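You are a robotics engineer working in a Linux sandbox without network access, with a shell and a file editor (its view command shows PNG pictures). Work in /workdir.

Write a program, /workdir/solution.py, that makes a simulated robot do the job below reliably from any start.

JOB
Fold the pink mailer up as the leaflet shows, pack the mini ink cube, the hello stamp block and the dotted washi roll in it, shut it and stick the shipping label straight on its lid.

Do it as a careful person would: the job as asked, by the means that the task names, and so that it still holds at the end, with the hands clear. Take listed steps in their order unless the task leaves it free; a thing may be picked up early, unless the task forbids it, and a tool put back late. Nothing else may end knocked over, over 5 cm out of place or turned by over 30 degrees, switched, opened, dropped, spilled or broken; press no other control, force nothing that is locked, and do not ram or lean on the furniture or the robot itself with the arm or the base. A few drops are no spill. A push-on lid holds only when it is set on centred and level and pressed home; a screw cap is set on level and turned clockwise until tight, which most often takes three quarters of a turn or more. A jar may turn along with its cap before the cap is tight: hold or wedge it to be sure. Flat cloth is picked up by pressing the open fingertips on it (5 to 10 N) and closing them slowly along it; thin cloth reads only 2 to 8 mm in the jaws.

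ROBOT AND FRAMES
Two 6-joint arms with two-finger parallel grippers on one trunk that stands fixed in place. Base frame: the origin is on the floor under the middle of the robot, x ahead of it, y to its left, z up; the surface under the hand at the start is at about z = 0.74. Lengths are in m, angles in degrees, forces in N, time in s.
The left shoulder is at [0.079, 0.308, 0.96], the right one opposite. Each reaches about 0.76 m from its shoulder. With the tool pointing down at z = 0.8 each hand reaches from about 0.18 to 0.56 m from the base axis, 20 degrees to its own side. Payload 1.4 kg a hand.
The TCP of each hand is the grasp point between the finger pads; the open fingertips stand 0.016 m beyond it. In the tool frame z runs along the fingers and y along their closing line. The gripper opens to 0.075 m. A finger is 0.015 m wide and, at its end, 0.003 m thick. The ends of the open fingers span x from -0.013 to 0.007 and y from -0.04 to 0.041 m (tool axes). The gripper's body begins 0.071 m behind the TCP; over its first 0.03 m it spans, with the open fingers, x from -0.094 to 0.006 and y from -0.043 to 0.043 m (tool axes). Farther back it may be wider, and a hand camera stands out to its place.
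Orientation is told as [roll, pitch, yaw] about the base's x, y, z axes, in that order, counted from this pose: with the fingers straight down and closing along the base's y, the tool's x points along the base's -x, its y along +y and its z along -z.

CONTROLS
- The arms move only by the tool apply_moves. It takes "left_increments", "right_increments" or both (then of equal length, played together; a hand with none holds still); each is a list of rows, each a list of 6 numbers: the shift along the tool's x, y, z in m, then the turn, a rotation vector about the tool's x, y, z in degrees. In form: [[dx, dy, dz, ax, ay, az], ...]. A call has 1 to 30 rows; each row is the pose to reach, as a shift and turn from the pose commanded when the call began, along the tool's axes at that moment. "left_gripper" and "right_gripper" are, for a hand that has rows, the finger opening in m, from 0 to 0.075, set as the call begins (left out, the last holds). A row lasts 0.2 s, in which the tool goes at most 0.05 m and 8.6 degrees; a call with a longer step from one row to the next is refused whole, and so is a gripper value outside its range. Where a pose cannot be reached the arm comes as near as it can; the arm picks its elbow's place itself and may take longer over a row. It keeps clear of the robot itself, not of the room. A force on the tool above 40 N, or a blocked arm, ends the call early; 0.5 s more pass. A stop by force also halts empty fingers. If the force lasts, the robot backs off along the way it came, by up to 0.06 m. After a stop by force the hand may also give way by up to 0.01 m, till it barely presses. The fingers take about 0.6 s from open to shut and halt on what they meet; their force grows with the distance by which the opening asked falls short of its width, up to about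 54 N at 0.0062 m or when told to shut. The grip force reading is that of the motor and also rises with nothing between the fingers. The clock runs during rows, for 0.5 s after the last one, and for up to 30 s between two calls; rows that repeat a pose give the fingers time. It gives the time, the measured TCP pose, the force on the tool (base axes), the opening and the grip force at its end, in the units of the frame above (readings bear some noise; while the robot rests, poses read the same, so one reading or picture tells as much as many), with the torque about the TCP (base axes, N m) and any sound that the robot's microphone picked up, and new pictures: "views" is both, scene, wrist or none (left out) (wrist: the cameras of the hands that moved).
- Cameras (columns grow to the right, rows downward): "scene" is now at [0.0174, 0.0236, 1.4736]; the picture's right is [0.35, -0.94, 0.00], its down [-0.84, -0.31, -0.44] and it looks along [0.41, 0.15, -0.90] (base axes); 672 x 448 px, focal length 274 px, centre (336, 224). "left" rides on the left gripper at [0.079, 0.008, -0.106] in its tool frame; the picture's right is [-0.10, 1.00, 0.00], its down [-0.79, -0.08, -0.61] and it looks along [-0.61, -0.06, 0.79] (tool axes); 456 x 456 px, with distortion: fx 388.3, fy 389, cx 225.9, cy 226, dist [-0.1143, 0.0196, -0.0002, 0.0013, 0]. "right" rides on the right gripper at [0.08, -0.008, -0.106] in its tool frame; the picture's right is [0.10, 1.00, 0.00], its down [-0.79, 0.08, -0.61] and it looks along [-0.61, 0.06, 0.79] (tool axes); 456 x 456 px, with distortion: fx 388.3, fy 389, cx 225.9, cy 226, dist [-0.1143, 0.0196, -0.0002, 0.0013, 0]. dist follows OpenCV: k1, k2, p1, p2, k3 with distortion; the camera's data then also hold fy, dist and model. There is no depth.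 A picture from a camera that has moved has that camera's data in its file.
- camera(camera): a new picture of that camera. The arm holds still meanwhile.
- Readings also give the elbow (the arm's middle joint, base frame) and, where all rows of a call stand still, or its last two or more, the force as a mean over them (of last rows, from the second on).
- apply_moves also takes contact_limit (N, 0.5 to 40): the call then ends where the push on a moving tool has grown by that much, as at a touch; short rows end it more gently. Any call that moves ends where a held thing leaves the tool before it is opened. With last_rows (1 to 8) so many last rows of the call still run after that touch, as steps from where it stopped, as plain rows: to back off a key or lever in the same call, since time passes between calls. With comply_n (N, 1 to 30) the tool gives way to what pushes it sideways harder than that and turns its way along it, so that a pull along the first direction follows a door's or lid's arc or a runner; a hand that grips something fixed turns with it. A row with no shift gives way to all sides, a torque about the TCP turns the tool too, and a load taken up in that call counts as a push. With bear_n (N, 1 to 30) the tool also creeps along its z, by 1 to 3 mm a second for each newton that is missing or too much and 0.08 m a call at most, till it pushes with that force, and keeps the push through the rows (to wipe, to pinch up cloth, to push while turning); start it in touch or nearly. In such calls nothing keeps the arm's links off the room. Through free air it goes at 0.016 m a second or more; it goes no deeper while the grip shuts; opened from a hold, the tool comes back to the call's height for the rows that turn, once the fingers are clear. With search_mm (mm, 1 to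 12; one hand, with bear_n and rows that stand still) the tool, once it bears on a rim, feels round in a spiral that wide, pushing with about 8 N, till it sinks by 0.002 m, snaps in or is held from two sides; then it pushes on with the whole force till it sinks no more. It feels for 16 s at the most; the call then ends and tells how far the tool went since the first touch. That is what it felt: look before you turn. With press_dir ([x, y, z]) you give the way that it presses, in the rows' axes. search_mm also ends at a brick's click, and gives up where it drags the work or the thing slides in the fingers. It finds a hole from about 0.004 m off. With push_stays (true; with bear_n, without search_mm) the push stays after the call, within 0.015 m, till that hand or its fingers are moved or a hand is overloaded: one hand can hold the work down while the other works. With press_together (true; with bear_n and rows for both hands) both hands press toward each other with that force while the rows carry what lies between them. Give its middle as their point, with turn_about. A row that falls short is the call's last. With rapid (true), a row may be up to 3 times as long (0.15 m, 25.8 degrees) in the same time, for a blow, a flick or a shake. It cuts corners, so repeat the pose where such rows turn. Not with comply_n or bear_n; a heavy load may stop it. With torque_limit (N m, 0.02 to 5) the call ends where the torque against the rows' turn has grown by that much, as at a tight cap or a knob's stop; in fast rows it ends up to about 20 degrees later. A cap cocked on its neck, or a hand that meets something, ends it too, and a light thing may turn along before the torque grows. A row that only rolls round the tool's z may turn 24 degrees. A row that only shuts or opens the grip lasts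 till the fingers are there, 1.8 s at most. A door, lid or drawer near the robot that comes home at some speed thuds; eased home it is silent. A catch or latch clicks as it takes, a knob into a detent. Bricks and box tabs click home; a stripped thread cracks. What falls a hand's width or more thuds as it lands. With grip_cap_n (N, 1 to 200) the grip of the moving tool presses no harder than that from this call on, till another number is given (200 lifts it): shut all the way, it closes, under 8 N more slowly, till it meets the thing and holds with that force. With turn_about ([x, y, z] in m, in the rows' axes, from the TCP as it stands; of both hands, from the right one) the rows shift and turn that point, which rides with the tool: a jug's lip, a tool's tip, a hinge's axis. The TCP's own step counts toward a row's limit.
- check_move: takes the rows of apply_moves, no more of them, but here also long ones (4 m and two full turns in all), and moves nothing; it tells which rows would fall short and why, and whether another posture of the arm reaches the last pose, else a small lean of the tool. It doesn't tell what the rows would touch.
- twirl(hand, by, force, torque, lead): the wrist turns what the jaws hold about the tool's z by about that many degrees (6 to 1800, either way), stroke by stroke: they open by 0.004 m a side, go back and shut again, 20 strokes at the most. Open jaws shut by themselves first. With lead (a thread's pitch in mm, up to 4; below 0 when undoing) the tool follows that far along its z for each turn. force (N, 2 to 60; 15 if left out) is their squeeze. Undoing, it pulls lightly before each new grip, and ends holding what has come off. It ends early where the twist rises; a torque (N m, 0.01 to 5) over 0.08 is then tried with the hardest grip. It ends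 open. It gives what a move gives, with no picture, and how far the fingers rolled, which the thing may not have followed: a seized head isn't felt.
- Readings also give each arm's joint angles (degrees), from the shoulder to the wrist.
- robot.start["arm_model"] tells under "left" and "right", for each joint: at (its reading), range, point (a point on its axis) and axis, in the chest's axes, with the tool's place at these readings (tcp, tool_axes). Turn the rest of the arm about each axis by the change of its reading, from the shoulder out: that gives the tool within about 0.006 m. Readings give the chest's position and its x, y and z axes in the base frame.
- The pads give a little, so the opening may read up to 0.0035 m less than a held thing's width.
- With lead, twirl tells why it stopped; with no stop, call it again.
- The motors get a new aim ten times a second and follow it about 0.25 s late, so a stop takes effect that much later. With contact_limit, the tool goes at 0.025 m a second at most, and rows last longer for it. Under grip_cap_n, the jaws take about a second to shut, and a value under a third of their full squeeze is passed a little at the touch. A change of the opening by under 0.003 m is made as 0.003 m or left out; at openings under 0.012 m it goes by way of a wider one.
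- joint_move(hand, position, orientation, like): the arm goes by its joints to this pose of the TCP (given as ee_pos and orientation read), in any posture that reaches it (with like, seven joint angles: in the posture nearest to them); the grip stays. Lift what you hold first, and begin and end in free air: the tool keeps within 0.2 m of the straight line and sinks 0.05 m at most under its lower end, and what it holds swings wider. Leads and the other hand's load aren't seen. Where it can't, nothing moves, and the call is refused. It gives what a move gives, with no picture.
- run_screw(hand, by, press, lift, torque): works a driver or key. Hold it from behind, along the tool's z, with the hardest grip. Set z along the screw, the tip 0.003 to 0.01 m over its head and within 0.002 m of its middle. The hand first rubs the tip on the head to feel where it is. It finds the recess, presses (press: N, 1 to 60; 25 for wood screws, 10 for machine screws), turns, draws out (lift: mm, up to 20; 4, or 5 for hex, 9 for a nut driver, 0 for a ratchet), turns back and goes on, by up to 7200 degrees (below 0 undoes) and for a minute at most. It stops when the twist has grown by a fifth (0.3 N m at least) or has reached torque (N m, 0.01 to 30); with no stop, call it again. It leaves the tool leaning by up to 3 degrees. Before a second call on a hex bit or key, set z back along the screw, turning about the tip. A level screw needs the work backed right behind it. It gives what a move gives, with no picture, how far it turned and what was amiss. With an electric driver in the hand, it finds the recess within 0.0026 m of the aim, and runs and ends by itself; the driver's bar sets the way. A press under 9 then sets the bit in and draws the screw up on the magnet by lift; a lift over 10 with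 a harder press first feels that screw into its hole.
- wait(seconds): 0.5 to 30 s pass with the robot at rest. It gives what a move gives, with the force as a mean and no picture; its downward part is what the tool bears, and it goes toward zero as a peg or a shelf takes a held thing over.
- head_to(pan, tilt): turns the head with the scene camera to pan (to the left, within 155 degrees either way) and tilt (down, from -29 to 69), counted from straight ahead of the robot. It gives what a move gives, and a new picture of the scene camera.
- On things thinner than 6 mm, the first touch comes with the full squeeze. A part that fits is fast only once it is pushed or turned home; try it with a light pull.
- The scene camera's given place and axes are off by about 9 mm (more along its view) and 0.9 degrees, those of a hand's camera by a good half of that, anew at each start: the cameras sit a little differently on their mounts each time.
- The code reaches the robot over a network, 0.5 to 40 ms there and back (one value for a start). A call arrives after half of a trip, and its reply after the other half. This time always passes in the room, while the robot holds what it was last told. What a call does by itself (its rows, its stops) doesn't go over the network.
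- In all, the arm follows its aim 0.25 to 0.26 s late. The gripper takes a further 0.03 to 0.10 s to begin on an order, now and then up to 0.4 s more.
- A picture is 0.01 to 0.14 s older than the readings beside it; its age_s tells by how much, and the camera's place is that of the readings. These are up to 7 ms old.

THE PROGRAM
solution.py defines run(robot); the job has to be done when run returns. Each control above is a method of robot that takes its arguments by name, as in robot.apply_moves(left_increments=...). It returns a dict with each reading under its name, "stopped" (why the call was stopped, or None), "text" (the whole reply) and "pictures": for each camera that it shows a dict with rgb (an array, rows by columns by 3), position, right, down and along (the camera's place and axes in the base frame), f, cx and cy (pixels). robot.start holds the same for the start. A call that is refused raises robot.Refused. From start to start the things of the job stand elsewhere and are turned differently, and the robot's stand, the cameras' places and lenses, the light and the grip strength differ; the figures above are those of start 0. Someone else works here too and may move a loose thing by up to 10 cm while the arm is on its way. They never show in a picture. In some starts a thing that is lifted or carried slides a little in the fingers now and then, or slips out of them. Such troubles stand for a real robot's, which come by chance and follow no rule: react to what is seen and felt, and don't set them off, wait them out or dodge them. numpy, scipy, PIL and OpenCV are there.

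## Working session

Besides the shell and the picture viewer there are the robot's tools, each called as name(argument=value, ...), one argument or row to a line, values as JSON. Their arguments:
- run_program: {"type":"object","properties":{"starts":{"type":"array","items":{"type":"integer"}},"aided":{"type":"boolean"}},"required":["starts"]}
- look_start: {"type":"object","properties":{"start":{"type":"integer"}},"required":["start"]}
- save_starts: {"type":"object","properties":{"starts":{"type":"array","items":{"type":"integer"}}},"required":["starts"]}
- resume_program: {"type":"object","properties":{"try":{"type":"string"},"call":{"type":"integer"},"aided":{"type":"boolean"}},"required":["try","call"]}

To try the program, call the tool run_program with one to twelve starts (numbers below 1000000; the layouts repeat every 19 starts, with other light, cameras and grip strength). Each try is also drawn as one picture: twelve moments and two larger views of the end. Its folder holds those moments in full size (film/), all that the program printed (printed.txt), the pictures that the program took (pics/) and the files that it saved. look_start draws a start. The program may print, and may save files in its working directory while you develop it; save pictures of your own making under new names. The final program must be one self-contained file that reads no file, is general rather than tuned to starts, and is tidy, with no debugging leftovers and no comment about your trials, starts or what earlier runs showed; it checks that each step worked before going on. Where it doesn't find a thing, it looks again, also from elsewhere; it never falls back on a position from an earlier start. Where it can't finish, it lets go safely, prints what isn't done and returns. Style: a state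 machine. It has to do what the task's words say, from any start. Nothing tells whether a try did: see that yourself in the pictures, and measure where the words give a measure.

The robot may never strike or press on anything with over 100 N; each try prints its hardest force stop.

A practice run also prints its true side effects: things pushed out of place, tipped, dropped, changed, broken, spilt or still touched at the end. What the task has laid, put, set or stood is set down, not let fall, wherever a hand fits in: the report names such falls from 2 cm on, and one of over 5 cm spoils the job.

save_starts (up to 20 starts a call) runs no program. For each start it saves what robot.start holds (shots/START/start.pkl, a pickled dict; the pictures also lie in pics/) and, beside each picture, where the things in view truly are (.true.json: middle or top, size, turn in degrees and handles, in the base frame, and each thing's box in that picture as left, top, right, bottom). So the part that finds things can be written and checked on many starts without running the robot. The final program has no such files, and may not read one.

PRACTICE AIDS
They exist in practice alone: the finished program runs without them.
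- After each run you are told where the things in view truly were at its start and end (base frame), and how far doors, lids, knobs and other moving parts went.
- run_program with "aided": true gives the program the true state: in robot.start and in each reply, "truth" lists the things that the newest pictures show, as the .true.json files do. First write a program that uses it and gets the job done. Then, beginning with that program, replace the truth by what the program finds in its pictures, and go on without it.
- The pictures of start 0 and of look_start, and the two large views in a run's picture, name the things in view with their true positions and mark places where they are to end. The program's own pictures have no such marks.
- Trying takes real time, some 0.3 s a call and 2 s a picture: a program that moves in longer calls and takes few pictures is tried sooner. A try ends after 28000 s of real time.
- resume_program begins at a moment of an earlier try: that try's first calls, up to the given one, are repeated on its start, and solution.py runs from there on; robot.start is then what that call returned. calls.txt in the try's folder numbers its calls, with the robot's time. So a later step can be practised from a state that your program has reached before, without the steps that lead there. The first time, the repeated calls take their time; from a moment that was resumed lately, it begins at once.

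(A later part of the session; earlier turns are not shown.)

```bash
cd /workdir && cat dev/harness.py dev/at.py dev/fa.py dev/ed.py; cat dev/py
```

```text
# ================= practice harness (not part of the final program) =================
import pickle, base64, zlib, time, traceback, copy, sys
np.set_printoptions(precision=1, suppress=True, linewidth=200)
SHORT={'front wall':'front','back wall':'back','lid':'lid','tuck flap':'flap'}
for _s in HANDS: SHORT.update({_s+' outer wall':_s+' outer',_s+' wall top':_s+' top',_s+' inner wall':_s+' inner',_s+' front ear':_s+' front ear',_s+' back ear':_s+' back ear',_s+' lid wing':_s+' wing'})
def abbr(n): return n if ' ' not in n else ''.join(w[0] for w in n.split())
LOGF=[]
def log(*a):
    if not LOGF: LOGF.append(open('log.txt','w'))
    print(*a,file=LOGF[0],flush=True)
def plain(o):
    if isinstance(o,dict): return {k:plain(v) for k,v in o.items()}
    if isinstance(o,(list,tuple)): return type(o)(plain(v) for v in o)
    if type(o).__name__ in globals() and hasattr(o,'__dict__'): return {'__cls__':type(o).__name__,**{k:plain(v) for k,v in o.__dict__.items() if k not in('robot','edges','reply','views') and not(k=='tracker' and isinstance(o,Body))}}
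    return o
def unplain(o):
    if isinstance(o,dict):
        d={k:unplain(v) for k,v in o.items() if k!='__cls__'}
        if '__cls__' not in o: return d
        x=object.__new__(globals()[o['__cls__']]); x.__dict__.update(d); return x
    if isinstance(o,(list,tuple)): return type(o)(unplain(v) for v in o)
    return o
class Spy:
    def __init__(s,robot,n=0): s._r=robot; s.n=n; s.start=robot.start; s.Refused=robot.Refused; s.truth=robot.start.get('truth'); s.t=0
    def __getattr__(s,name):
        def call(**kw):
            s.n+=1; o=getattr(s._r,name)(**kw); s.truth=o.get('truth'); s.t=o.get('time',s.t)
            odd={k:v for k,v in o.items() if not any(w in k for w in('left_','right_','joints allow','chest','head pan','text','time','pictures','truth','taken','so far')) and v}
            if odd: log('  call',s.n,name,odd)
            return o
        return call
G={}
def truth_now():
    T={t['name']:t for t in G['spy'].truth or []}
    S={SHORT[n[12:]]:t for n,t in T.items() if n[12:] in SHORT}; A={n:t['now'] for n,t in S.items()}; m=T.get('pink mailer')
    if m and not m['tilt']:
        Bi=inverse(frame(vec(*m['centre'])*1e3,turn((m['yaw']+90)*EZ)))
        for n,t in S.items():
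            par=PANELS[n].parent
            if par not in A and par!='floor' and PANELS[par].parent=='floor':
                p=place(Bi,vec(*t['pivot'])*1e3)-PANELS[par].pivot*(1,1,0); A[par]=round(atan2(p[2],p@unit(PANELS[par].pivot*(1,1,0))))
    return T,A
def overlay(tr,view,edges=None):
    im=view.rgb[...,::-1].copy(); k=1
    if view.name=='scene':
        k=3; c=view.project(tr.box[:3,3]+[30,0,20]).astype(int); o=np.clip(c-76,0,[672-152,448-152]); im=cv2.resize(im[o[1]:o[1]+152,o[0]:o[0]+152],None,fx=3,fy=3,interpolation=cv2.INTER_CUBIC)
    else: o=np.zeros(2)
    f=lambda p:tuple(np.round(((p-o+.5)*k-.5)*8).astype(int).clip(-30000,30000).tolist())
    poses=tr.panels(); eye=view.pose[:3,3]; hid=tr.robot_mask(view)
    for n,P in poses.items():
        pts=place(P,np.c_[RIMS[n][:,:2],np.full(len(RIMS[n]),CARD/2)]); px=view.project(pts); ok=view.inside(px)&(first_hit(poses,eye,pts,n)>.99)&(sample(hid,px,0)==0)
        for p in px[ok]: cv2.circle(im,f(p),5,(255,60,0),-1,cv2.LINE_AA,3)
    if edges is not None:
        for p,m in zip(edges.target,edges.miss): cv2.circle(im,f(p),6,(0,255,255) if abs(m)<1.5 else (0,0,255),-1,cv2.LINE_AA,3)
    return im if view.name=='scene' else im[::-1,::-1].copy()
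_update=Tracker.update
def spy_update(self,views,*a,**k):
    pre=copy.deepcopy(plain(self)); r=_update(self,views,*a,**k)
    if 'spy' not in G: return r
    n=G['spy'].n; T,A=truth_now(); sd=np.sqrt(np.diag(self.cover))
    pickle.dump(dict(tr=pre,post=plain(self),views=plain(views),a=a,k=k,truth=G['spy'].truth),open(f'u{n:04d}.pkl','wb'))
    for e in self.edges: cv2.imwrite(f'o{n:04d}{e.view.name[0]}.jpg',overlay(self,e.view,e),[1,88])
    m=T.get('pink mailer')
    log(f'[{n}] look',''.join(v.name[0] for v in views),'box',self.state[BOX_AT+np.array([0,1,5])],tb(m),'agr %.2f '%self.agreement()+'/'.join(str(len(e.miss)) for e in self.edges),
        ' '.join(f"{abbr(c)}={v:.0f}"+(f"~{s:.0f}" if s>1.5 else '')+(f"({A[c]:.0f})" if c in A else '') for (c,v),s in zip(self.angles.items(),sd[CREASE_AT:]) if abs(v)>.5 or abs(A.get(c,0))>.5))
    return r
Tracker.update=spy_update
def dump_job(job):
    r=job.room
    return dict(tr=plain(job.tracker),arms=plain(job.body.arms),mat=r.mat,poses=[t.pose for t in(r.label,*r.items)],holds={n:h.holds for n,h in job.hands.items()},worker=job.worker.name,
        load=r.load and (r.load[0],r.items.index(r.load[1])),rest={k:v for k,v in job.__dict__.items() if isinstance(v,(str,int,float,tuple,list,set,np.ndarray,type(None)))})
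def load_job(job,d):
    r=job.room; job.tracker.__dict__.update(unplain(d['tr']).__dict__); job.body.arms=unplain(d['arms']); r.mat=d['mat']
    for t,p in zip((r.label,*r.items),d['poses']): t.pose=p
    for n,h in job.hands.items(): h.holds=d['holds'][n]
    job.worker,job.helper=job.hands[d['worker']],job.hands[OTHER[d['worker']]]; r.load=d['load'] and (d['load'][0],r.items[d['load'][1]]); job.__dict__.update(d['rest'])
    if r.mat is not None: r.furnish()
def checkpoint(job,name):
    n=G['spy'].n; pickle.dump((n,dump_job(job)),open(f'c{n:04d}.pkl','wb')); log(f'== {n} {name} t={G["spy"].t}')
def restore(robot):
    if RESUME is None: G['spy']=Spy(robot); G['job']=Job(G['spy']); return G['job']
    n,d=pickle.loads(zlib.decompress(base64.b85decode(RESUME))); G['spy']=Spy(robot,n)
    if 'left_ee_pos' not in robot.start: G['spy'].start=G['spy'].wait(seconds=.5)
    G['job']=job=Job(G['spy']); load_job(job,d); return job
def where(skip=('go','move','follow','swing','by','stroke','play','send','spy_send','where','step','run','main','grip','st','spy_update','<genexpr>','<lambda>')):
    f=sys._getframe(); out=[]
    while f:
        if f.f_globals is globals() and f.f_code.co_name not in skip: out.append(f.f_code.co_name)
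        f=f.f_back
    return '/'.join(out[:2][::-1])
LAST={}
def st(job,tag='',hands=HANDS,every=False):
    b=job.body; B=inverse(job.tracker.box); T,A=truth_now(); m=T.get('pink mailer')
    now={abbr(c):f'{A[c]:.0f}' for c in CREASES if c in A}; now['']=tb(m)
    for k,n in THINGS.items():
        if n in T: now[k]='%.0f,%.0f,%.0f,%.0f'%(*to_world(T[n]['centre']),wrap(T[n]['yaw']))+(f' t{T[n]["tilt"]}' if T[n]['tilt'] else '')
    ch={k:v for k,v in now.items() if v and (every or LAST.get(k,'0')!=v) and v!='-0'}; LAST.update(now)
    log(re.sub(r'(?<=[\[ ]) +|\.(?=[ \]])','',f'[{G["spy"].n}] {tag} '+' '.join(f"{h[0]}{(B@b.pose(h))[:3,3].round()} e{B[:3,:3]@(b.pose(h)-b.goal(h))[:3,3]} F{(B[:3,:3]@b.force(h)).round()} g{b.gap(h):.1f}" for h in hands)),' '.join(f'{k}:{v}' for k,v in ch.items()))
THINGS={'teal':'mini ink cube','tan':'hello stamp block','purple':'dotted washi roll','white':'shipping label'}
_send=Body.send
def spy_send(self,commands,*a,**k):
    hands=list(commands)
    try: return _send(self,commands,*a,**k)
    finally:
        if 'spy' in G:
            st(G['job'],where(),hands)
            for h in hands: a_=self.arms[h]; pickle.dump((G['spy'].n,where(),h,plain(a_),read_joints(self.reply,h),self.reply[h+'_wrist_force']),open('moves.pkl','ab'))
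Body.send=spy_send
_find=Thing.find
def spy_find(self,view,*a,**k):
    pre=dict(self.__dict__); ok=_find(self,view,*a,**k)
    if 'spy' in G:
        n=G['spy'].n; t=truth_now()[0].get(THINGS[self.tint]); pickle.dump(dict(view=plain(view),a=a,thing=self.tint,self=pre),open(f'f{n:04d}{self.tint}.pkl','wb'))
        log(f'[{n}] find {self.tint} {view.name[0]}',plan_of(self.pose) if ok else 'NOT FOUND',t and (to_world(t['centre']),t['yaw'],t['tilt']))
    return ok
Thing.find=spy_find
def ang(n): return truth_now()[1].get(n,np.nan)
def tb(m): return '' if not m else 'T%.0f,%.0f,%.0f'%(m['centre'][0]*1e3,m['centre'][1]*1e3,wrap(m['yaw']+90))+(' z%.0f t%s'%(m['centre'][2]*1e3-750,m['tilt']) if m['tilt'] or m['centre'][2]>.7505 else '')
def main(robot):
    job=restore(robot); bad=0
    while job.state and job.state not in UNTIL and bad<MAXFAIL:
        checkpoint(job,f'{job.state} {job.worker.name} f{job.failures}'); job.step(); bad+=job.failures>0
    checkpoint(job,f'END {job.state}'); job.body.view('scene'); st(job,'end',[],True)
_print=print
def print(*a,**k):
    if 'spy' in G and not k: log('!!',*a)
    _print(*a,**k)
def run(robot):
    try: main(robot)
    except Exception as e: log('!!',traceback.format_exc()[-700:])
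"""job_at(RUN,CALL): an offline Job restored from a checkpoint"""
import lib; from lib import *; from mv import *
_p=lib._print; import dry; lib._print=_p
def job_at(run,n):
    d=rundir(run); _,ck=pickle.load(open(d+f'/c{n:04d}.pkl','rb')); F=dry.Fake()
    for m in moves(d):
        if m[0]<=n: F.q[m[2]]=m[4]
    F.start=dry.reply_for(F.q,F.g); job=Job(F); load_job(job,ck); return job
"""fa.py RUN CALL crease guess"""
import sys,pickle,time
from mv import *
for spec in sys.argv[1:]:
    r,n,c,g=spec.split(':'); d=pickle.load(open(rundir(r)+'/u%04d.pkl'%int(n),'rb')); tr=unplain(d['tr']); V=unplain(d['views']); c=[x for x in CREASES if abbr(x)==c][0]
    for v in V: tr.aim(v)
    tr.expect(c,float(g),6); t=time.time(); tr.find_angle(V,c); a=tr.angles[c]; t=time.time()-t; tr.update(V)
    print(spec,'found',a,'then %.0f'%tr.angles[c],'%.1fs'%t, (100*tr.dbg[::3]).astype(int) if hasattr(tr,'dbg') else '')
import glob
def sub(a,b,count=1):
    hits=[f for f in sorted(glob.glob('/workdir/src/*.py')) if a in open(f).read()]
    assert len(hits)==1,(len(hits),a[:70]); s=open(hits[0]).read(); assert count==0 or s.count(a)==count,(s.count(a),a[:70]); open(hits[0],'w').write(s.replace(a,b))
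def redef(head,new):
    """replaces the def/class that begins with head (with its indentation)"""
    hits=[f for f in sorted(glob.glob('/workdir/src/*.py')) if '\n'+head in open(f).read()]
    assert len(hits)==1,(len(hits),head); s=open(hits[0]).read(); assert s.count('\n'+head)==1,head
    L=s.split('\n'); i=[k for k,l in enumerate(L) if l.startswith(head)][0]; ind=len(head)-len(head.lstrip()); j=i+1
    while j<len(L) and (not L[j].strip() or len(L[j])-len(L[j].lstrip())>ind): j+=1
    while not L[j-1].strip(): j-=1
    if not new.strip():
        while j<len(L)-1 and not L[j].strip(): j+=1
    open(hits[0],'w').write('\n'.join(L[:i]+(new.strip('\n').split('\n') if new.strip() else [])+L[j:]))
#!/bin/bash
OMP_NUM_THREADS=1 OPENBLAS_NUM_THREADS=1 PYTHONPATH=/workdir/dev:$PYTHONPATH exec python "$@"
```

```bash
cd /workdir && dev/py dev/build.py lib && cat > tmp/lid.py <<'E'
import sys,pickle
from mv import *
for spec in sys.argv[1:]:
    r,n=spec.split(':'); d=pickle.load(open(rundir(r)+'/u%04d.pkl'%int(n),'rb')); tr=unplain(d['post']); V=unplain(d['views'])
    true=[t['now'] for t in d['truth'] if t['name'].endswith(' lid')]
    for v in V: tr.aim(v)
    crease='lid'
    moved = [name for name in PANELS if crease in lineage(name)]
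    shut=folded(tr.box,{**tr.angles,'lid':91,'flap':89})
    outlines = [place(pose, np.insert(PANELS[name].outline, 2, 1, axis=1)) for name, pose in shut.items()]
    angles = np.arange(-10.0, 95.0, 5.0)
    trials = [folded(tr.box, {**tr.angles, crease: a,'flap':48 if a<70 else 89}) for a in angles]
    print(spec,true)
    for view in V:
        ev=tr.evidence(view); un=np.minimum(ev,1.0-view.mask_of(outlines,2 if view.name=='scene' else 5))
        print('  ',view.name[0],(100*view.read(un, np.array([card_points(p, moved) for p in trials])).mean(axis=1)).astype(int))
print(angles)
E
dev/py tmp/lid.py 79.103:653 79.101:574 82.103:662 81.103:712 81.103:767
```

```text
79.103:653 [52.8]
   l [-34 -35 -33 -30 -27 -20  -9  -5  -2   0   8  16  30  35  25  11 -11 -20 -23 -21 -14]
   r [-22 -23 -24 -27 -26 -27 -26 -26 -25 -26 -26 -26   0  -2  -6  -7 -11 -16 -16 -19 -20]
   s [-94 -92 -89 -87 -84 -81 -68 -55 -14   0   0   0   0   0   0   0   0   0   0   0   0]
79.101:574 [91.5]
   l [-34 -35 -33 -30 -27 -13 -10  -9  -8  -9 -16 -26 -35 -43 -46 -44 -42 -39 -26 -15  -2]
   r [-28 -29 -31 -30 -29 -32 -31 -31 -31 -32 -33 -30  -3  -2  -2  -3  -2  -2  -3  -6  -6]
   s [-96 -94 -92 -90 -88 -85 -73 -63 -34  -6  -4  -3  -2  -2  -2  -2  -2  -2  -1  -1  -1]
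82.103:662 [21.3]
   l [ -5   0   0   1   1   1   2   4   5   3  -1  -7 -12 -20 -23 -21 -18 -12 -11 -10  -6]
   r [0 0 0 0 0 0 0 0 0 0 0 0 0 0 0 0 0 0 0 0 0]
   s [-75 -71 -68 -63 -56 -35 -12   6  -2  -4  -7  -9 -13 -14 -15 -18 -19 -19 -19 -18 -17]
81.103:712 [33.4]
   l [  2   2   2   3   3   3   4   5   7   7   2  -5 -13 -17 -19 -21 -15 -17 -17 -16 -19]
   r [ 5  5  6  7  7  7  8  9  9 10 10  8  7  2 -2 -1 -3 -5 -6 -8 -9]
   s [-94 -93 -91 -88 -86 -83 -73 -61 -41  -2  -4  -7  -9 -10 -11 -11 -15 -15 -15 -14 -13]
81.103:767 [52.7]
   l [-18 -20 -21 -23 -24 -26 -25 -23 -18  -2   6  13  26  30  19   9  -9 -19 -26 -28 -28]
   r [-18 -19 -20 -21 -21 -23 -23 -21 -24 -25 -27 -21   2   0  -5  -8 -19 -22 -26 -28 -29]
   s [-93 -92 -91 -90 -88 -87 -78 -66 -49 -10  -6  -5  -3   0   0   0   0   0   0   0   0]
[-10.  -5.   0.   5.  10.  15.  20.  25.  30.  35.  40.  45.  50.  55.  60.  65.  70.  75.  80.  85.  90.]
```

```bash
cd /workdir && dev/py dev/mont.py 3 0.8 runs/082_start103/o0662l.jpg runs/082_start103/o0662s.jpg runs/081_start103/o0712l.jpg runs/079_start103/o0653l.jpg runs/079_start101/o0574l.jpg runs/079_start101/o0574s.jpg
```

```text
(730, 1095, 3)
```

View /workdir/tmp/m.png

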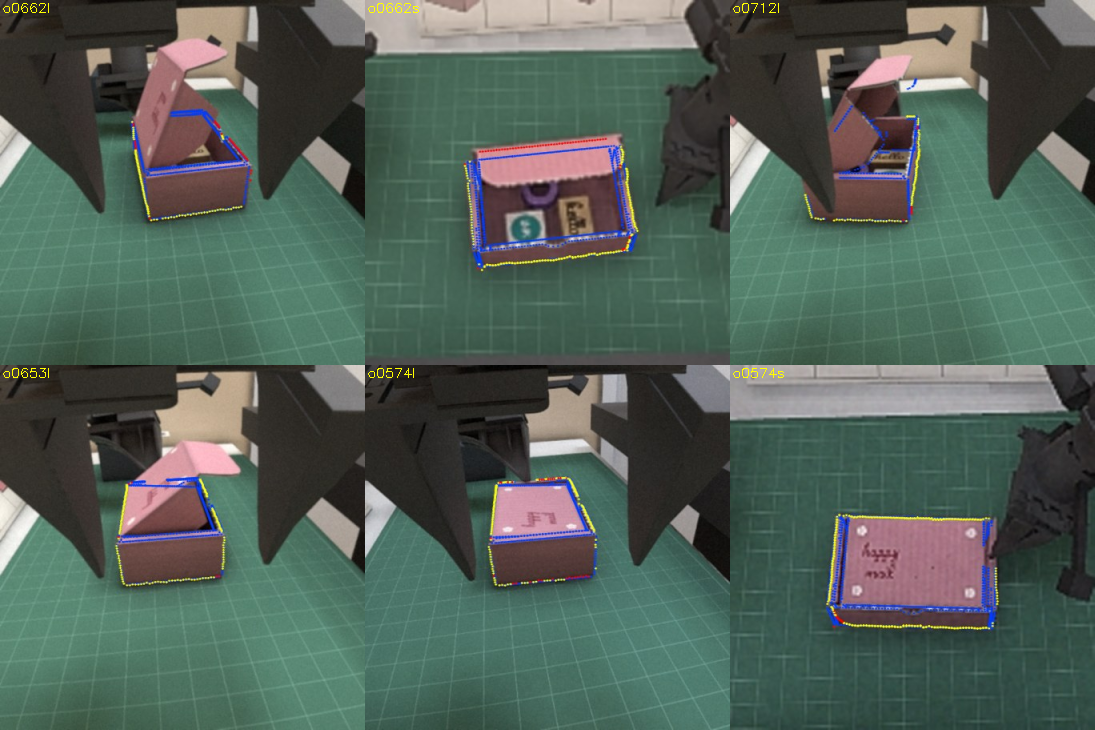

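```bash
cd /workdir && cp -r src old/src_082 && dev/py - <<'E'
from ed import *
redef("    def evidence(", '''
    def evidence(self, view, tint="pink"):
        """1 where the picture shows the colour, else 0 where the robot may be in the way, else -1."""
        tinted = view.tinted(tint)
        return tinted - (1 - tinted) * (1 - self.robot_mask(view))
''')
sub('''            rim, eye = RIMS[crease], view.pose[:3, 3]
''','''            if crease == "lid":  # the walls' rims look the same as a shut lid's
                continue
            rim, eye = RIMS[crease], view.pose[:3, 3]
''')
E
dev/py dev/build.py lib && cat > tmp/lid.py <<'E'
import sys,pickle
from mv import *
for spec in sys.argv[1:]:
    r,n=spec.split(':'); d=pickle.load(open(rundir(r)+'/u%04d.pkl'%int(n),'rb')); tr=unplain(d['tr']); V=unplain(d['views'])
    true=[t['now'] for t in d['truth'] if t['name'].endswith(' lid')]
    for v in V: tr.aim(v)
    tr.expect('flap',89,1); tr.expect('lid',91,6); tr.find_angle(V,'lid'); a=tr.angles['lid']; m=tr.misfit(V[-1]); tr.update(V)
    print(spec,true,a,'misfit %.2f'%m,'%.1f'%tr.angles['lid'],'agr %.2f'%tr.agreement())
E
dev/py tmp/lid.py 79.103:653 79.101:574 82.103:662 81.103:712 81.103:767; cat src/30_vision.py | sed -n 1,75p
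```

```text
79.103:653 [52.8] 52.0 misfit 0.00 52.6 agr 0.90
79.101:574 [91.5] 92.0 misfit 0.00 92.5 agr 0.92
82.103:662 [21.3] 26.0 misfit 0.03 23.0 agr 0.79
81.103:712 [33.4] 36.0 misfit 0.02 35.9 agr 0.88
81.103:767 [52.7] 52.0 misfit 0.00 50.1 agr 0.85
# ---------------------------------------------------------------------------------------------
# The robot's own shape, as convex lumps

CAMERA_MOUNT = {
    "left": frame((78.92, 7.38, -121.79), turn((-28.412, -31.349, 91.751))),
    "right": frame((80.97, -7.25, -122.88), turn((-30.532, -27.698, 81.105))),
}
FINGER_LUMPS = (  # x, z and thickness
    ((6, 0, 1.8), (-6, 0, 1.8), (7, -25, 6), (-30, -25, 7)),
    ((7, -25, 6), (-30, -25, 7), (8, -62, 21), (-55, -50, 18), (8, -80, 21), (-55, -80, 24)),
    ((-55, -50, 18), (-55, -80, 24), (-92, -66, 29), (-92, -80, 29)),
)
BASE_PLATE = ((-75, 152), (-425, 425), (85, 146))


def drum(a, b, radius):
    u = unit(cross(b - a, vec(0.37, 0.59, 0.71)))
    angles = np.arange(0, 360, 36)
    ring = radius * (np.outer(cos(angles), u) + np.outer(sin(angles), cross(unit(b - a), u)))
    return np.vstack([a + ring, b + ring])


def hand_lumps(hand, pose, gap):
    eye = CAMERA_MOUNT[hand][:3, 3] + (2, 0, -8)
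    lumps = [[(x, s * (gap / 2 + y), z) for x, z, thick in lump for y in (0, thick)]
             for lump in FINGER_LUMPS for s in (1, -1)]
    lumps += [lattice((-94, 8), (-gap / 2 - 29, gap / 2 + 29), (-74, -88)), lattice((-94, 8), (-44, 44), (-76, -102)),
              drum(vec(-44, 0, -100), vec(-44, 0, -215), 31), lattice((-92, -70), (-16, 16), (-100, -122)),
              eye + lattice((-15, 15), (-12, 12), (-15, 15)), drum(eye, vec(-20, 0, -130), 5)]
    return [place(pose, lump) for lump in lumps]


def arm_drums(hand, chain):
    """Ends and radius of the arm's motors and tubes."""
    p, across = chain.points, chain.axes[2]
    outward = SIDE[hand] * chain.axes[4]
    knuckle = p[2] + 60 * turn(-(90 - FOREARM_BEND) * across) @ chain.ways[2]
    return [(p[4] + 30 * outward, p[4] + 102 * outward, 33), (p[3] + 10 * outward, p[4] + 10 * outward, 42),
            (p[3] - 45 * across, p[3] + 45 * across, 36), (knuckle, p[3], 40),
            (knuckle - 52 * across, knuckle + 52 * across, 42), (p[2] - 52 * across, p[2] + 52 * across, 42),
            (p[1], p[2], 48)]


def arm_lumps(hand, chain, gap):
    return hand_lumps(hand, chain.pose, gap) + [drum(*part) for part in arm_drums(hand, chain)]


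def skin(lumps, step):
    """Points spread over the faces of convex lumps."""
    clouds = []
    for lump in lumps:
        count = int(norm(np.ptp(lump, axis=0)) / step) + 1
        shares = lattice(range(count + 1), range(count + 1)) / count
        shares = np.c_[shares, 1 - shares.sum(axis=1)]
        clouds.append((shares[shares[:, 2] > -1e-9] @ lump[ConvexHull(lump).simplices]).reshape(-1, 3))
    points = np.vstack(clouds)
    return points[np.unique((points / (0.7 * step)).round(), axis=0, return_index=True)[1]]


@functools.cache
def hand_shape(hand, gap):
    """The planes that bound the hand's lumps, where each lump's planes begin, and the lumps' corners."""
    lumps = hand_lumps(hand, np.eye(4), gap)
    planes = [np.unique(ConvexHull(lump).equations.round(5), axis=0) for lump in lumps]
    return np.vstack(planes), np.cumsum([0] + [len(part) for part in planes[:-1]]), np.vstack(lumps)


def clearance(hand, chain, gap, points):
    """About how far the hand and the forearm are from the nearest of the points and from the mat."""
    planes, firsts, corners = hand_shape(hand, round(gap))
    points = points[norm(points - chain.points[4]) < 260]
    local = place(inverse(chain.pose), points)
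    local = local[(np.abs(local - (0, 0, -105)) < (130, 100, 140)).all(axis=1)]
    gaps = np.maximum.reduceat(local @ planes[:, :3].T + planes[:, 3], firsts, axis=1)
    least = min(gaps.min(initial=30), place(chain.pose, corners)[:, 2].min() + 3)
```

```bash
cd /workdir && dev/py - <<'E'
from ed import *
redef("def steer_lid(", '''
def steer_lid(hand, softness):
    """Brings the lid down with the fingers apart: one tip bends the flap in behind the front wall, then the other
    bears on the lid. At first the lid gives way to the push on the flap, the more the softer its crease has become."""
    hinge, start = on("back", (LID_HINGE, 0, CARD / 2), back=90), hand.tracker.angles["lid"]

    def stage(lid, gap, flap, reach, *moments):
        point, crease = (on("flap", (FLAP_HINGE + x, 0, 0), back=90, lid=lid, flap=flap) for x in (reach, 0))
        return (over_lid(point, np.interp(lid, (20, 60), (22, 38)), -gap / 2),
                np.insert(force_for((point - hinge)[::2], (point - crease)[::2], moments), 1, 0))

    poses, pushes = zip(*(stage(start + softness * give, 44, *rest) for give, *rest in (
        (0, 46, 35, 0, 0), (7, 55, 36, 50, 24), (11, 65, 36, 80, 45), (12, 78, 35, 90, 70), (12, 92, 34, 90, 100))))
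    hand.approach(shifted(poses[0], vec(0, 90, 25)), 44)
    hand.go(shifted(poses[0], vec(4, 0, 14)))
    hand.settle()
    hand.stroke(poses, pushes, 35)
    extra = np.zeros(2)
    for lid, gap, *rest in ((15, 44, 104, 33, 110, 105), (26, 40, 110, 32, 140, 100), (37, 34, 113, 31, 170, 100),
                            (47, 34, 114, 31, 180, 100), (56, 34, 114, 30, 190, 100), (63, 34, 114, 30, 190, 100),
                            (73, 34, 109, 30, 200, 95)):
        pose, push = stage(max(lid, start + 12 * softness), gap, *rest)
        goal = (place(pose, (6, -gap / 2, 0)) - hinge) * (1, 0, 1)
        ways = np.array([unit(goal), cross(EY, unit(goal))])
        for _ in range(4):
            hand.stroke([pose, pose], [push - extra @ ways] * 2, 35, gap=gap, grip_cap_n=8)
            tip = goal + hand.miss() * (1, 0, 1)
            lags = vec(norm(tip) - norm(goal), ways[1] @ tip / 2)
            extra = np.clip(extra + 0.25 * lags, -0.5, 2.5)
            if lags.max() < 2.5:
                break
        require(lags.max() < 6, "the lid does not come down with its flap bent in")
    hand.go(on_lid(76) @ frame((0, 9, 0)), push=-3 * EZ)
''')
redef("def press_lid(", '''
def press_lid(hand):
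    hand.go(on_lid(76), gap=52, push=-3 * EZ)
    hand.stroke(map(on_lid, (83, 90, 90)), -np.outer((4, 4, 7), EZ), 25)
    require(hand.miss()[2] < 14, "the lid does not go down")
    hand.stroke([on_lid(90)] * 2, -np.outer((10, 14), EZ))
    hand.dwell(5)
    hand.go(hand.here())
    hand.by(0, 0, 40)
''')
redef("    def shut(", '''
    def look_at_lid(self):
        self.worker.stand_by()
        self.tracker.expect("flap", 89, 1)
        self.measure(lid=91)
        if self.angle("lid") < FLAP_INSIDE:
            self.tracker.expect("flap", 50, 3)

    def shut(self):
        hand = self.worker
        if self.failures:
            self.look_at_lid()
        hold_wall_top(self.helper)
        if self.angle("lid") > FLAP_INSIDE:
            hand.approach(on_lid(55), 52)
        else:
            if self.angle("lid") > 33:
                open_lid(hand)
                self.measure(lid=20)
            steer_lid(hand, (1, 2, 2.6, 1.6)[self.failures])
        press_lid(hand)
        self.look_at_lid()
        require(self.angle("lid") > 86, "the lid does not stay shut")
        self.tracker.lock({"back": 91, "lid": 91, "flap": 89, "left wing": 90, "right wing": 90})
        return "take_label"
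''')
E
dev/py dev/build.py dev until=take_label fail=2 from=79.103:616
```

```text
(no output)
```

resume_program(
  try="079_start103",
  call=616,
  aided=true,
)

```text
start 103: the program ran to its end; ended at 937 s after 44 calls; force stops 0; side effects: km box right roll is still touched; picture: runs/083_start103/film.png
truly, at the start (base frame, m): pink mailer middle [0.293, -0.016, 0.75], turned -90.0 degrees; mini ink cube middle [0.407, 0.316, 0.758], turned -170.0 degrees; pink mailer inside top [0.297, -0.016, 0.752], turned -90.0 degrees; hello stamp block middle [0.334, 0.298, 0.758], turned -136.0 degrees; dotted washi roll middle [0.516, 0.162, 0.757], turned -178.0 degrees; shipping label middle [0.383, -0.331, 0.824], turned -90.0 degrees; pink mailer right outer wall middle [0.293, -0.126, 0.75], turned to 0.0 degrees (shut 90.0, open 0.0); pink mailer left inner wall middle [0.292, 0.153, 0.75], turned to -0.0 degrees (shut 90.0, open 0.0); pink mailer right front ear middle [0.216, -0.118, 0.75], turned to -0.0 degrees (shut 90.0, open 0.0); pink mailer front wall middle [0.215, -0.016, 0.75], turned to 0.0 degrees (shut 90.0, open 0.0); pink mailer left wall top middle [0.292, 0.124, 0.75], turned to -0.0 degrees (shut 90.0, open 0.0); pink mailer right wall top middle [0.293, -0.156, 0.75], turned to -0.0 degrees (shut 90.0, open 0.0); pink mailer left back ear middle [0.369, 0.087, 0.75], turned to 0.0 degrees (shut 90.0, open 0.0); pink mailer left outer wall middle [0.292, 0.094, 0.75], turned to 0.0 degrees (shut 90.0, open 0.0); pink mailer right back ear middle [0.369, -0.118, 0.75], turned to 0.0 degrees (shut 90.0, open 0.0); pink mailer back wall middle [0.371, -0.016, 0.75], turned to -0.0 degrees (shut 90.0, open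 0.0)
truly, at the end (base frame, m): pink mailer middle [0.37, -0.011, 0.75], turned -90.0 degrees; shipping label middle [0.384, -0.331, 0.824], turned -90.0 degrees; pink mailer right wall top middle [0.37, -0.091, 0.804], turned to 79.8 degrees (shut 90.0, open 0.0); pink mailer right lid wing middle [0.371, -0.082, 0.782], turned to 92.6 degrees (shut 90.0, open 0.0); pink mailer right inner wall middle [0.37, -0.087, 0.779], turned to 99.4 degrees (shut 90.0, open 0.0); pink mailer right outer wall middle [0.37, -0.094, 0.777], turned to 90.5 degrees (shut 90.0, open 0.0); pink mailer right front ear middle [0.34, -0.091, 0.776], turned to 90.1 degrees (shut 90.0, open 0.0); pink mailer lid middle [0.371, -0.011, 0.801], turned to 91.5 degrees (shut 90.0, open 0.0); pink mailer back wall middle [0.421, -0.011, 0.777], turned to 91.1 degrees (shut 90.0, open 0.0); green project mat middle [0.368, -0.015, 0.744], turned -90.0 degrees; pink mailer tuck flap middle [0.321, -0.011, 0.776], turned to 88.0 degrees (shut 90.0, open 0.0); pink mailer front wall middle [0.318, -0.011, 0.777], turned to 89.3 degrees (shut 90.0, open 0.0); pink mailer left wall top middle [0.37, 0.069, 0.804], turned to 79.7 degrees (shut 90.0, open 0.0); pink mailer left inner wall middle [0.37, 0.065, 0.779], turned to 99.4 degrees (shut 90.0, open 0.0); pink mailer left outer wall middle [0.37, 0.072, 0.777], turned to 89.6 degrees (shut 90.0, open 0.0); label feeder middle [0.429, -0.331, 0.786], turned -90.0 degrees
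truly, parts that move: pink mailer right outer wall turns from 90 (shut) to 0 (open) degrees: 0 at the start, 0 to 90.5 on the way, 90.5 at the end; pink mailer left inner wall turns from 90 (shut) to 0 (open) degrees: -0 at the start, -0 to 99.4 on the way, 99.4 at the end; pink mailer right front ear turns from 90 (shut) to 0 (open) degrees: -0 at the start, -0 to 90.1 on the way, 90.1 at the end; pink mailer front wall turns from 90 (shut) to 0 (open) degrees: 0 at the start, 0 to 89.4 on the way, 89.3 at the end; pink mailer left wall top turns from 90 (shut) to 0 (open) degrees: -0 at the start, -0 to 79.7 on the way, 79.7 at the end; pink mailer right wall top turns from 90 (shut) to 0 (open) degrees: -0 at the start, -0 to 79.8 on the way, 79.8 at the end; pink mailer left back ear turns from 90 (shut) to 0 (open) degrees: 0 at the start, 0 to 0 on the way, 0 at the end; pink mailer left outer wall turns from 90 (shut) to 0 (open) degrees: 0 at the start, 0 to 89.6 on the way, 89.6 at the end
```

```bash
cd /workdir && W=150 dev/lg 83.103 635 700 | head -50
```

```text
[637] steer_lid l[19 -7 158] e[-0 -1.5 0.9] F[1 0 -3] g44.3 back:91 lid:11 flap:88 teal:350,17,12,-180
[638] steer_lid l[17 -7 150] e[1.8 -1.7 2.9] F[1 0 -4] g44.3 lid:13 flap:100
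[639] steer_lid l[2 -6 133] e[0.2 -0.6 0 ] F[1 0 -4] g41.4 lid:19 flap:110
[640] steer_lid l[-5 -6 127] e[6.2 -0.7 8.5] F[2 -1 -6] g33.6 lid:27 flap:112 :T370,-11,0
[641] steer_lid l[-10 -6 123] e[1.6 -0.4 4.4] F[2 -1 -7] g33.6 lid:31 flap:110
[642] steer_lid l[-29 -1 91] e[-9.4 4.7 -14.3] F[1 2 -2] g33.6 back:93 lid:56 flap:104
[643] steer_lid l[-26 0 91] e[-6.5 5.5 -14 ] F[2 2 0] g33.4 back:91 lid:55 flap:108
[644] steer_lid l[-22 1 90] e[3.5 6.1 -3.7] F[3 1 -1] g33.4 lid:54 flap:118
[645] steer_lid l[-22 1 84] e[6.5 5.9 2 ] F[3 -1 -2] g33.6 lid:57 flap:121 tan:356,-39,12,-180
[646] steer_lid l[-24 -1 72] e[8.2 4.6 5.9] F[3 -1 -4] g33.8 lid:66
[647] steer_lid l[-25 -1 71] e[7 4.3 4.6] F[2 -1 -4] g33.8 lid:68 flap:120
[648] steer_lid l[-34 -1 65] e[-4.1 4.2 -5.2] F[-0 -0 -2] g33.4 back:92 lid:79 flap:99
[649] press_lid l[-38 1 62] e[1 6.5 -6.5] F[-1 0 -0] g52.5 lid:80 flap:98
[650] press_lid l[-40 1 47] e[1.2 6.1 -4.7] F[-1 0 -5] g52.5 lid:92 flap:88
[651] press_lid l[-41 0 47] e[0.8 5.7 -5.1] F[-1 0 -12] g52.5 
[653] press_lid l[-39 2 47] e[2 7.7 -5 ] F[-1 -0 2] g52.5 purple:399,-4,11,-174
[654] press_lid l[-39 -4 90] e[2.2 0.9 -1.4] F[-1 0 1] g52.3 back:91 lo:90
[655] travel l[-42 55 145] e[-0 0.5 -0.4] F[-0 -0 0] g75.0 
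[656] travel l[0 225 124] e[0.2 -0.1 -0.6] F[-0 -0 0] g75.0 
[659] look lrs box [365.9  -7.2   0.3] T370,-11,0 agr 0.94 199/93/340 front=88(89) back=89(91) lid=91~3(92) flap=89~3(88) lo=89(90) lt=81(80) li=98(99
== 659 END take_label t=936.7
[660] end  front:89 back:91 lid:92 flap:88 lo:90 lt:80 li:99 ro:90 rt:80 ri:99 rfe:90 rw:93 :T370,-11,0 white:384,-331,75,-90
```

```bash
cd /workdir && for d in runs/0[5-8]*; do n=$(grep -c "steer_lid" $d/log.txt 2>/dev/null); [ "${n:-0}" -gt 5 ] && echo $d $n; done; G="steer_lid" W=130 dev/lg 81.103 600 800 | head -30
```

```text
runs/074_start1 10
runs/076_start1 10
runs/079_start101 10
runs/079_start103 10
runs/080_start103 22
runs/081_start103 27
runs/082_start103 9
runs/083_start103 13
[684] steer_lid l[38 -3 198] e[-2.9 2.3 -2.1] F[1 -0 -0] g35.7 rbe:90
[688] steer_lid l[4 -1 146] e[-12.9 4.2 -6.3] F[3 -1 -5] g35.9 back:90 lid:30 flap:78
[689] steer_lid l[-5 0 133] e[-20 5.6 -13.6] F[3 -0 -4] g35.9 back:89 lid:39 flap:83
[690] steer_lid l[-19 0 118] e[-17.6 5.5 -13.5] F[4 -0 -3] g35.9 front:91 back:88 lid:52 flap:81
[691] steer_lid l[-20 -0 117] e[-17.9 5.2 -13.9] F[5 -0 -4] g35.9 back:90 :T372,-11,-1
[692] steer_lid l[-20 -0 117] e[-18 5.2 -14.1] F[5 -0 -4] g35.9 
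[693] steer_lid l[-20 0 117] e[-18.2 5.6 -14.7] F[6 0 -5] g36.1 
[694] steer_lid l[-30 -0 97] e[-15.6 5.3 -17.5] F[6 1 -2] g36.1 lid:65 flap:83
[695] steer_lid l[-30 0 97] e[-15.5 5.5 -17.6] F[7 1 -3] g36.1 
[696] steer_lid l[-19 9 99] e[-4.6 14.7 -15.2] F[5 -0 -3] g35.9 back:91 flap:64 rbe:89 :T388,-8,-7 teal:370,20,12,173 tan:370,-34,
[697] steer_lid l[-11 12 95] e[11 17 -5.7] F[1 -0 -1] g35.7 lid:68 flap:59 rbe:90 :T401,-9,-11 teal:384,20,12,169 tan:380,-34,12,1
[698] steer_lid l[-19 9 82] e[8.1 14 -4 ] F[0 -0 -0] g35.7 lid:73 teal:385,20,12,169 tan:381,-34,12,169
[699] steer_lid l[-26 6 66] e[6.1 11.2 -2.3] F[1 -1 -1] g35.7 lid:78 tan:381,-35,12,169 purple:430,-9,11,175
[700] steer_lid l[-41 2 64] e[-2.7 7 -7.7] F[-1 0 -1] g35.9 back:93 lid:82 flap:51 :T402,-9,-11
[740] steer_lid l[39 -5 199] e[-0.7 0.2 -0.9] F[0 0 0] g35.9 
[744] steer_lid l[0 -1 141] e[-16 3.9 -10.1] F[3 -1 -4] g36.1 front:90 back:90 lid:33 flap:77
[745] steer_lid l[-7 -1 133] e[-22 4.7 -14.4] F[3 -0 -4] g36.1 back:89 lid:40 flap:80
[746] steer_lid l[-23 -0 112] e[-21.3 5.3 -19 ] F[3 0 -2] g36.1 front:91 lid:55 flap:78
[747] steer_lid l[-23 0 112] e[-21.6 5.4 -19.5] F[4 0 -2] g36.1 
[748] steer_lid l[-31 0 98] e[-17.1 5.8 -17.1] F[5 0 -3] g36.1 lid:65 tan:386,-34,12,168
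[749] steer_lid l[-31 1 97] e[-17 5.9 -17.3] F[6 0 -3] g36.1 
[750] steer_lid l[-31 1 98] e[-16.5 6.2 -17.1] F[7 0 -4] g36.1 :T409,-9,-13 teal:391,20,12,167 purple:436,-10,11,174
[751] steer_lid l[-30 2 98] e[-15.8 7.2 -16.8] F[7 -0 -4] g36.1 teal:392,20,12,167 tan:386,-33,12,167 purple:437,-10,11,173
[752] steer_lid l[-24 11 89] e[-1.8 16.1 -11.7] F[5 -1 -2] g36.1 back:90 lid:70 flap:77 rfe:89 rbe:89 :T420,-8,-19 teal:405,23,12,
[753] steer_lid l[-23 11 81] e[3.7 16.8 -5.5] F[5 -2 -2] g36.1 back:89 lid:76 rt:87 rfe:90 rbe:90 :T424,-8,-21 teal:408,23,12,159 
[754] steer_lid l[-25 11 70] e[7.4 16.7 2.2] F[6 -3 -4] g36.1 lid:81 flap:75 teal:409,23,12,159
[755] steer_lid l[-42 1 64] e[-3.8 6.3 -7.6] F[-1 -0 -1] g36.1 back:93 lid:82 flap:51 purple:451,-13,11,165
```

```bash
cd /workdir && for r in 74.1 76.1 79.101 79.103; do echo $r; G="steer_lid" W=110 dev/lg $r 0 900 | head -5; done; dev/py - <<'E'
import pickle
from mv import *
for r,n in (('83.103',634),('79.101',None)):
    import glob
    fs=sorted(glob.glob(rundir(r)+'/u0*.pkl'))
    f=[x for x in fs if n and x.endswith('%04d.pkl'%n)] or [x for x in fs if 540<int(x[-8:-4])<574][-1:]
    d=pickle.load(open(f[0],'rb'))
    for t in d['truth']:
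        if any(w in t['name'] for w in ('wing','wall top')) or t['name']=='pink mailer': print({k:v for k,v in t.items() if k in('name','centre','size','now','pivot','yaw')})
E
```

```text
74.1
[547] steer_lid l[55 -6 195] e[1.1 -0.2 -1 ] F[-0 0 1] g36.4 back:89
[551] steer_lid l[-10 -8 92] e[24 -2.7 24 ] F[2 -0 -3] g36.0 back:92 lid:44 flap:133 :T363,-1,-2 tan:345,-33,1
[552] steer_lid l[-31 -8 74] e[6.4 -2.5 2.3] F[-1 1 -2] g36.7 lid:71 flap:103 :T361,-1,-2 teal:343,31,12,86 ta
[553] steer_lid l[-34 -7 72] e[11.1 -1.7 2.9] F[-2 1 -1] g51.8 front:89 lid:69 flap:102 :T361,-1,-2 z1 t0 teal
[554] steer_lid l[-37 -7 63] e[9.8 -1.2 2 ] F[-2 1 -2] g51.8 front:88 back:91 lid:78 flap:99 :T360,-1,-3 teal:
76.1
[513] steer_lid l[53 -5 194] e[-1.2 0.4 -2.4] F[0 0 1] g36.4 rbe:90
[517] steer_lid l[-34 -6 66] e[-1.5 -1 -2.3] F[3 1 -1] g36.7 back:91 lid:76 flap:102 tan:348,-29,12,179
[518] steer_lid l[-37 -4 69] e[-1.1 1.3 -2.3] F[-0 0 -2] g36.4 lid:78 flap:99 :T365,2,0 purple:393,8,11,138
[519] steer_lid l[-40 -2 65] e[3.1 3.8 -4 ] F[-1 1 -0] g52.5 :T365,2,1
[520] steer_lid l[-42 -1 58] e[3.1 4 -2.3] F[-1 0 -3] g52.5 lid:83 flap:96
79.101
[556] steer_lid l[54 -4 194] e[-0.3 0.9 -2.4] F[-0 0 1] g36.5 front:91 rbe:90
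[560] steer_lid l[-35 -4 65] e[-2.6 1 -3.4] F[3 0 -1] g36.5 front:90 back:91 lid:75 flap:102
[561] steer_lid l[-41 -3 65] e[-5.8 2.4 -6.2] F[-0 1 -1] g36.5 lid:80 flap:98
[562] steer_lid l[-45 1 62] e[-2 6.3 -7 ] F[-1 1 0] g51.5 back:89 lid:81 flap:97
[563] steer_lid l[-46 1 56] e[-1.4 5.9 -4.8] F[-1 0 -2] g51.5 lid:85 flap:94
79.103
[635] steer_lid l[52 -3 195] e[-1.5 1.8 -1.5] F[0 -0 0] g36.3 rbe:90
[639] steer_lid l[-39 -3 65] e[-7 2.6 -2.9] F[8 -2 -5] g36.5 front:91 back:91 lid:82 flap:73 :T370,-11,0 teal:
[640] steer_lid l[-44 -0 63] e[-8.2 5.1 -8.1] F[0 0 -1] g36.3 flap:47
[641] steer_lid l[-44 -0 62] e[-1 5.2 -6.5] F[-1 1 -0] g52.5 lid:80
[642] steer_lid l[-46 0 55] e[-1.2 5.5 -6 ] F[-1 0 -2] g52.5 lid:86 flap:45Traceback (most recent call last):
  File "<stdin>", line 7, in <module>
IndexError: list index out of range
```

```bash
cd /workdir && ls runs/083_start103/u* runs/083_start103/film; dev/py - <<'E'
import pickle,glob
from mv import *
for r,k in (('83.103',-2),('83.103',-1)):
    f=sorted(glob.glob(rundir(r)+'/u0*.pkl'))[k]
    d=pickle.load(open(f,'rb')); print(f)
    for t in d['truth']:
        if any(w in t['name'] for w in ('wing','wall top','inner')) or t['name']=='pink mailer': print([v for k,v in t.items() if k in('name','centre','size','now','pivot','yaw')])
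E
```

```text
runs/083_start103/u0624.pkl
runs/083_start103/u0632.pkl
runs/083_start103/u0659.pkl

runs/083_start103/film:
00_883s.png
01_883s.png
02_883s.png
03_893s.png
04_893s.png
05_900s.png
06_900s.png
07_937s.png
08_937s.png
09_937s.png
10_937s.png
11_937s.png
/workdir/runs/083_start103/u0632.pkl
['pink mailer', [0.37, -0.012, 0.75], [0.166, 0.103, 0.003], -90.0]
['pink mailer right wall top', [0.37, -0.091, 0.804], [0.37, -0.094, 0.803], 79.7]
['pink mailer right inner wall', [0.37, -0.088, 0.779], [0.37, -0.088, 0.805], 99.4]
['pink mailer right lid wing', [0.404, -0.083, 0.855], [0.423, -0.084, 0.852], 92.6]
/workdir/runs/083_start103/u0659.pkl
['pink mailer', [0.37, -0.011, 0.75], [0.166, 0.103, 0.003], -90.0]
['pink mailer right wall top', [0.37, -0.091, 0.804], [0.37, -0.094, 0.803], 79.7]
['pink mailer right lid wing', [0.371, -0.082, 0.782], [0.372, -0.083, 0.801], 92.6]
['pink mailer right inner wall', [0.37, -0.087, 0.779], [0.37, -0.087, 0.805], 99.4]
['pink mailer left wall top', [0.37, 0.069, 0.804], [0.37, 0.072, 0.803], 79.7]
['pink mailer left inner wall', [0.37, 0.065, 0.779], [0.37, 0.066, 0.805], 99.4]
```

```bash
cd /workdir && dev/py - <<'E'
from ed import *
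sub('''(26, 40, 110, 32, 140, 100), (37, 34, 113, 31, 170, 100),
                            (47, 34, 114, 31, 180, 100), (56, 34, 114, 30, 190, 100), (63, 34, 114, 30, 190, 100),
                            (73, 34, 109, 30, 200, 95)):''','''(26, 40, 110, 32, 140, 100), (37, 36, 113, 32, 170, 100),
                            (47, 36, 114, 32, 180, 100), (56, 36, 114, 31, 190, 100), (63, 36, 114, 31, 190, 100),
                            (73, 36, 109, 31, 200, 95)):''')
sub("gap=gap, grip_cap_n=8)","gap=gap, grip_cap_n=5)")
sub("extra = np.clip(extra + 0.25 * lags, -0.5, 2.5)","extra = np.clip(extra + 0.25 * lags, -0.5, (2.5, 1.5))")
sub("on_lid(76) @ frame((0, 9, 0))","on_lid(76) @ frame((0, 8, 0))")
E
S=1 W=40 dev/lg 79.101 | tr ';' '\n' | tail -8 | tr '\n' ';'; echo; S=1 W=200 dev/lg 79.103 | tr ';' '\n' | tail -5; n=$(grep "^== .* leave_label" runs/079_start101/log.txt | cut -d' ' -f2); W=130 dev/lg 79.101 $n $((n+16)); n=$(grep "^== .* leave_label" runs/079_start103/log.txt | head -1| cut -d' ' -f2); W=260 dev/lg 79.103 $n $((n+14))
```

```text
589 lay_label r;600 leave_label r;611 press_label r;640 finish r;!! The mailer is folded, packed, shut an;644 END None;;;
685 leave_label r
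!a move was cut short (out of reach)
694 END leave_label


[600] lay_label r[-18 -19 67] e[1.3 0.7 0.9] F[0 -0 -0] g0.5 :T352,34,-2 white:361,15,63,-91 t3
== 600 leave_label right f0 t=899.5
[601] travel l[27 -21 78] e[2.2 -1 0.5] F[-0 0 -0] g6.0 
[603] look ls box [359.5  36.7  -1.4] T352,34,-2 agr 0.93 57/25 front=88(89) back=90(91) lid=91(92) flap=89(88) lo=89(90) lt=81(80
[604] press_on l[25 -20 63] e[-0.5 -0.4 -1 ] F[-0 0 0] g0.0 
[608] press_on l[24 -18 56] e[-1.1 2 -0.4] F[0 -0 -2] g0.0 
[609] press_on l[24 -18 56] e[-1.2 1.7 0 ] F[0 -0 -14] g0.0 
[610] leave_label r[-23 -22 61] e[-0.4 -0.8 -1.6] F[0 -0 0] g10.5 white:358,15,58,-91 t3
[611] leave_label r[-75 -23 87] e[2.6 -1.8 -1 ] F[-1 0 1] g10.5 white:357,15,55,-91 t3
== 611 press_label right f0 t=914.2
[612] let_go l[24 -18 55] e[-1.1 2.5 -0.8] F[0 -0 0] g0.0 
[613] let_go l[24 -18 72] e[-1.4 2.1 -3.8] F[-0 -0 1] g0.0 
[615] travel l[-0 225 124] e[-0 -0.3 -0.9] F[-0 -0 0] g75.0 
[685] lay_label r[-14 -19 74] e[5.2 0.9 8.3] F[0 -0 -2] g0.4 lid:79 :T370,-9,0 z1 t0 white:381,-28,71,-90 t9
== 685 leave_label right f0 t=968.9
[686] travel l[26 -19 78] e[0.8 1.2 0.4] F[0 -0 -0] g6.5 :T370,-9,0 white:380,-28,71,-90 t10
[688] look ls box [366.8  -9.8   0.1] T370,-9,0 agr 0.74 52/0 front=88(91) back=90(91) lid=91(79) flap=89(44) lo=89 lt=81 li=98 lfe=90 lbe=90 lw=90 ro=89(90) rt=81(80) ri=98(99) rfe=90 rbe=90 rw=90(93)
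[689] press_on l[26 -18 65] e[1.4 2.2 0.9] F[-0 -0 -0] g0.0 
[693] press_on l[24 -20 59] e[-0.9 0.1 3.1] F[0 -0 -3] g0.0 back:92 lid:83 white:380,-28,69,-90 t5
  call 694 apply_moves {'left hand out of reach, approached as far as the arm can': 'row 1 (row 1: the arm would meet the other arm; short by 0.013 m and 2.0 degrees)'}
[694] press_on l[23 -19 56] e[0 0 0] F[0 0 0] g0.0 lid:86 white:379,-28,67,-90 t3
!! leave_label: a move was cut short (out of reach)
== 694 END leave_label t=977.8
[695] end  front:91 back:92 lid:86 flap:44 ro:90 rt:80 ri:99 rw:93 :T370,-9,0 white:379,-28,67,-90 t3
```

```bash
cd /workdir && dev/py dev/build.py lib && dev/py - <<'E'
from at import *
for r,n in (('79.101',600),('79.103',685)):
    job=job_at(r,n); hand=job.helper; print(r,job.label_style,hand.name)
    for dx,dy in ((25,0),(28,12)):
      spot = (LABEL_PLACE + (dx,dy*SIDE[hand.name],0)) * (1, SIDE[hand.name], 1)
      for cs in (45,90,135,180):
        print('  ',dx,dy,cs,[[round(hand.room_at(stance(spot,cs,(lean,tw)))) for lean in (8,15,28,40,50)] for tw in (90,70)])
E
```

```text
79.101 (-1, -10) left
   25 0 45 [[-9, -13, -13, -17, -22], [-9, -12, -11, -12, -13]]
   25 0 90 [[-7, -8, -9, -11, -12], [-4, -2, -2, 0, 4]]
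   25 0 135 [[-1, -1, -3, -1, -6], [1, -5, -4, 10, 12]]
   25 0 180 [[-2, -4, -11, -12, -9], [1, 3, 3, -2, -11]]
   28 12 45 [[-10, -13, -13, -17, -23], [-11, -12, -13, -11, -12]]
   28 12 90 [[-6, -6, -12, -13, -12], [-2, 1, 0, 5, 9]]
   28 12 135 [[0, -6, -4, -3, -6], [1, -5, 2, 13, 13]]
   28 12 180 [[-1, 0, -6, -7, -7], [2, 6, 3, -2, -5]]
79.103 (-1, -10) left
   25 0 45 [[-12, -13, -16, -22, -24], [-13, -11, -12, -12, -13]]
   25 0 90 [[-11, -13, -8, -13, -10], [-8, -5, -4, -4, 1]]
   25 0 135 [[-6, -7, -4, -4, -10], [-6, -5, -5, 8, 8]]
   25 0 180 [[-5, -5, -8, -6, -8], [-6, -4, -7, -5, -6]]
   28 12 45 [[-13, -12, -16, -20, -26], [-12, -9, -12, -13, -12]]
   28 12 90 [[-10, -10, -8, -9, -13], [-5, -2, -3, 2, 7]]
   28 12 135 [[-4, -5, -2, -5, -1], [-4, -7, 1, 9, 7]]
   28 12 180 [[-4, -5, -6, -9, -5], [-2, -4, -5, -6, -3]]
```

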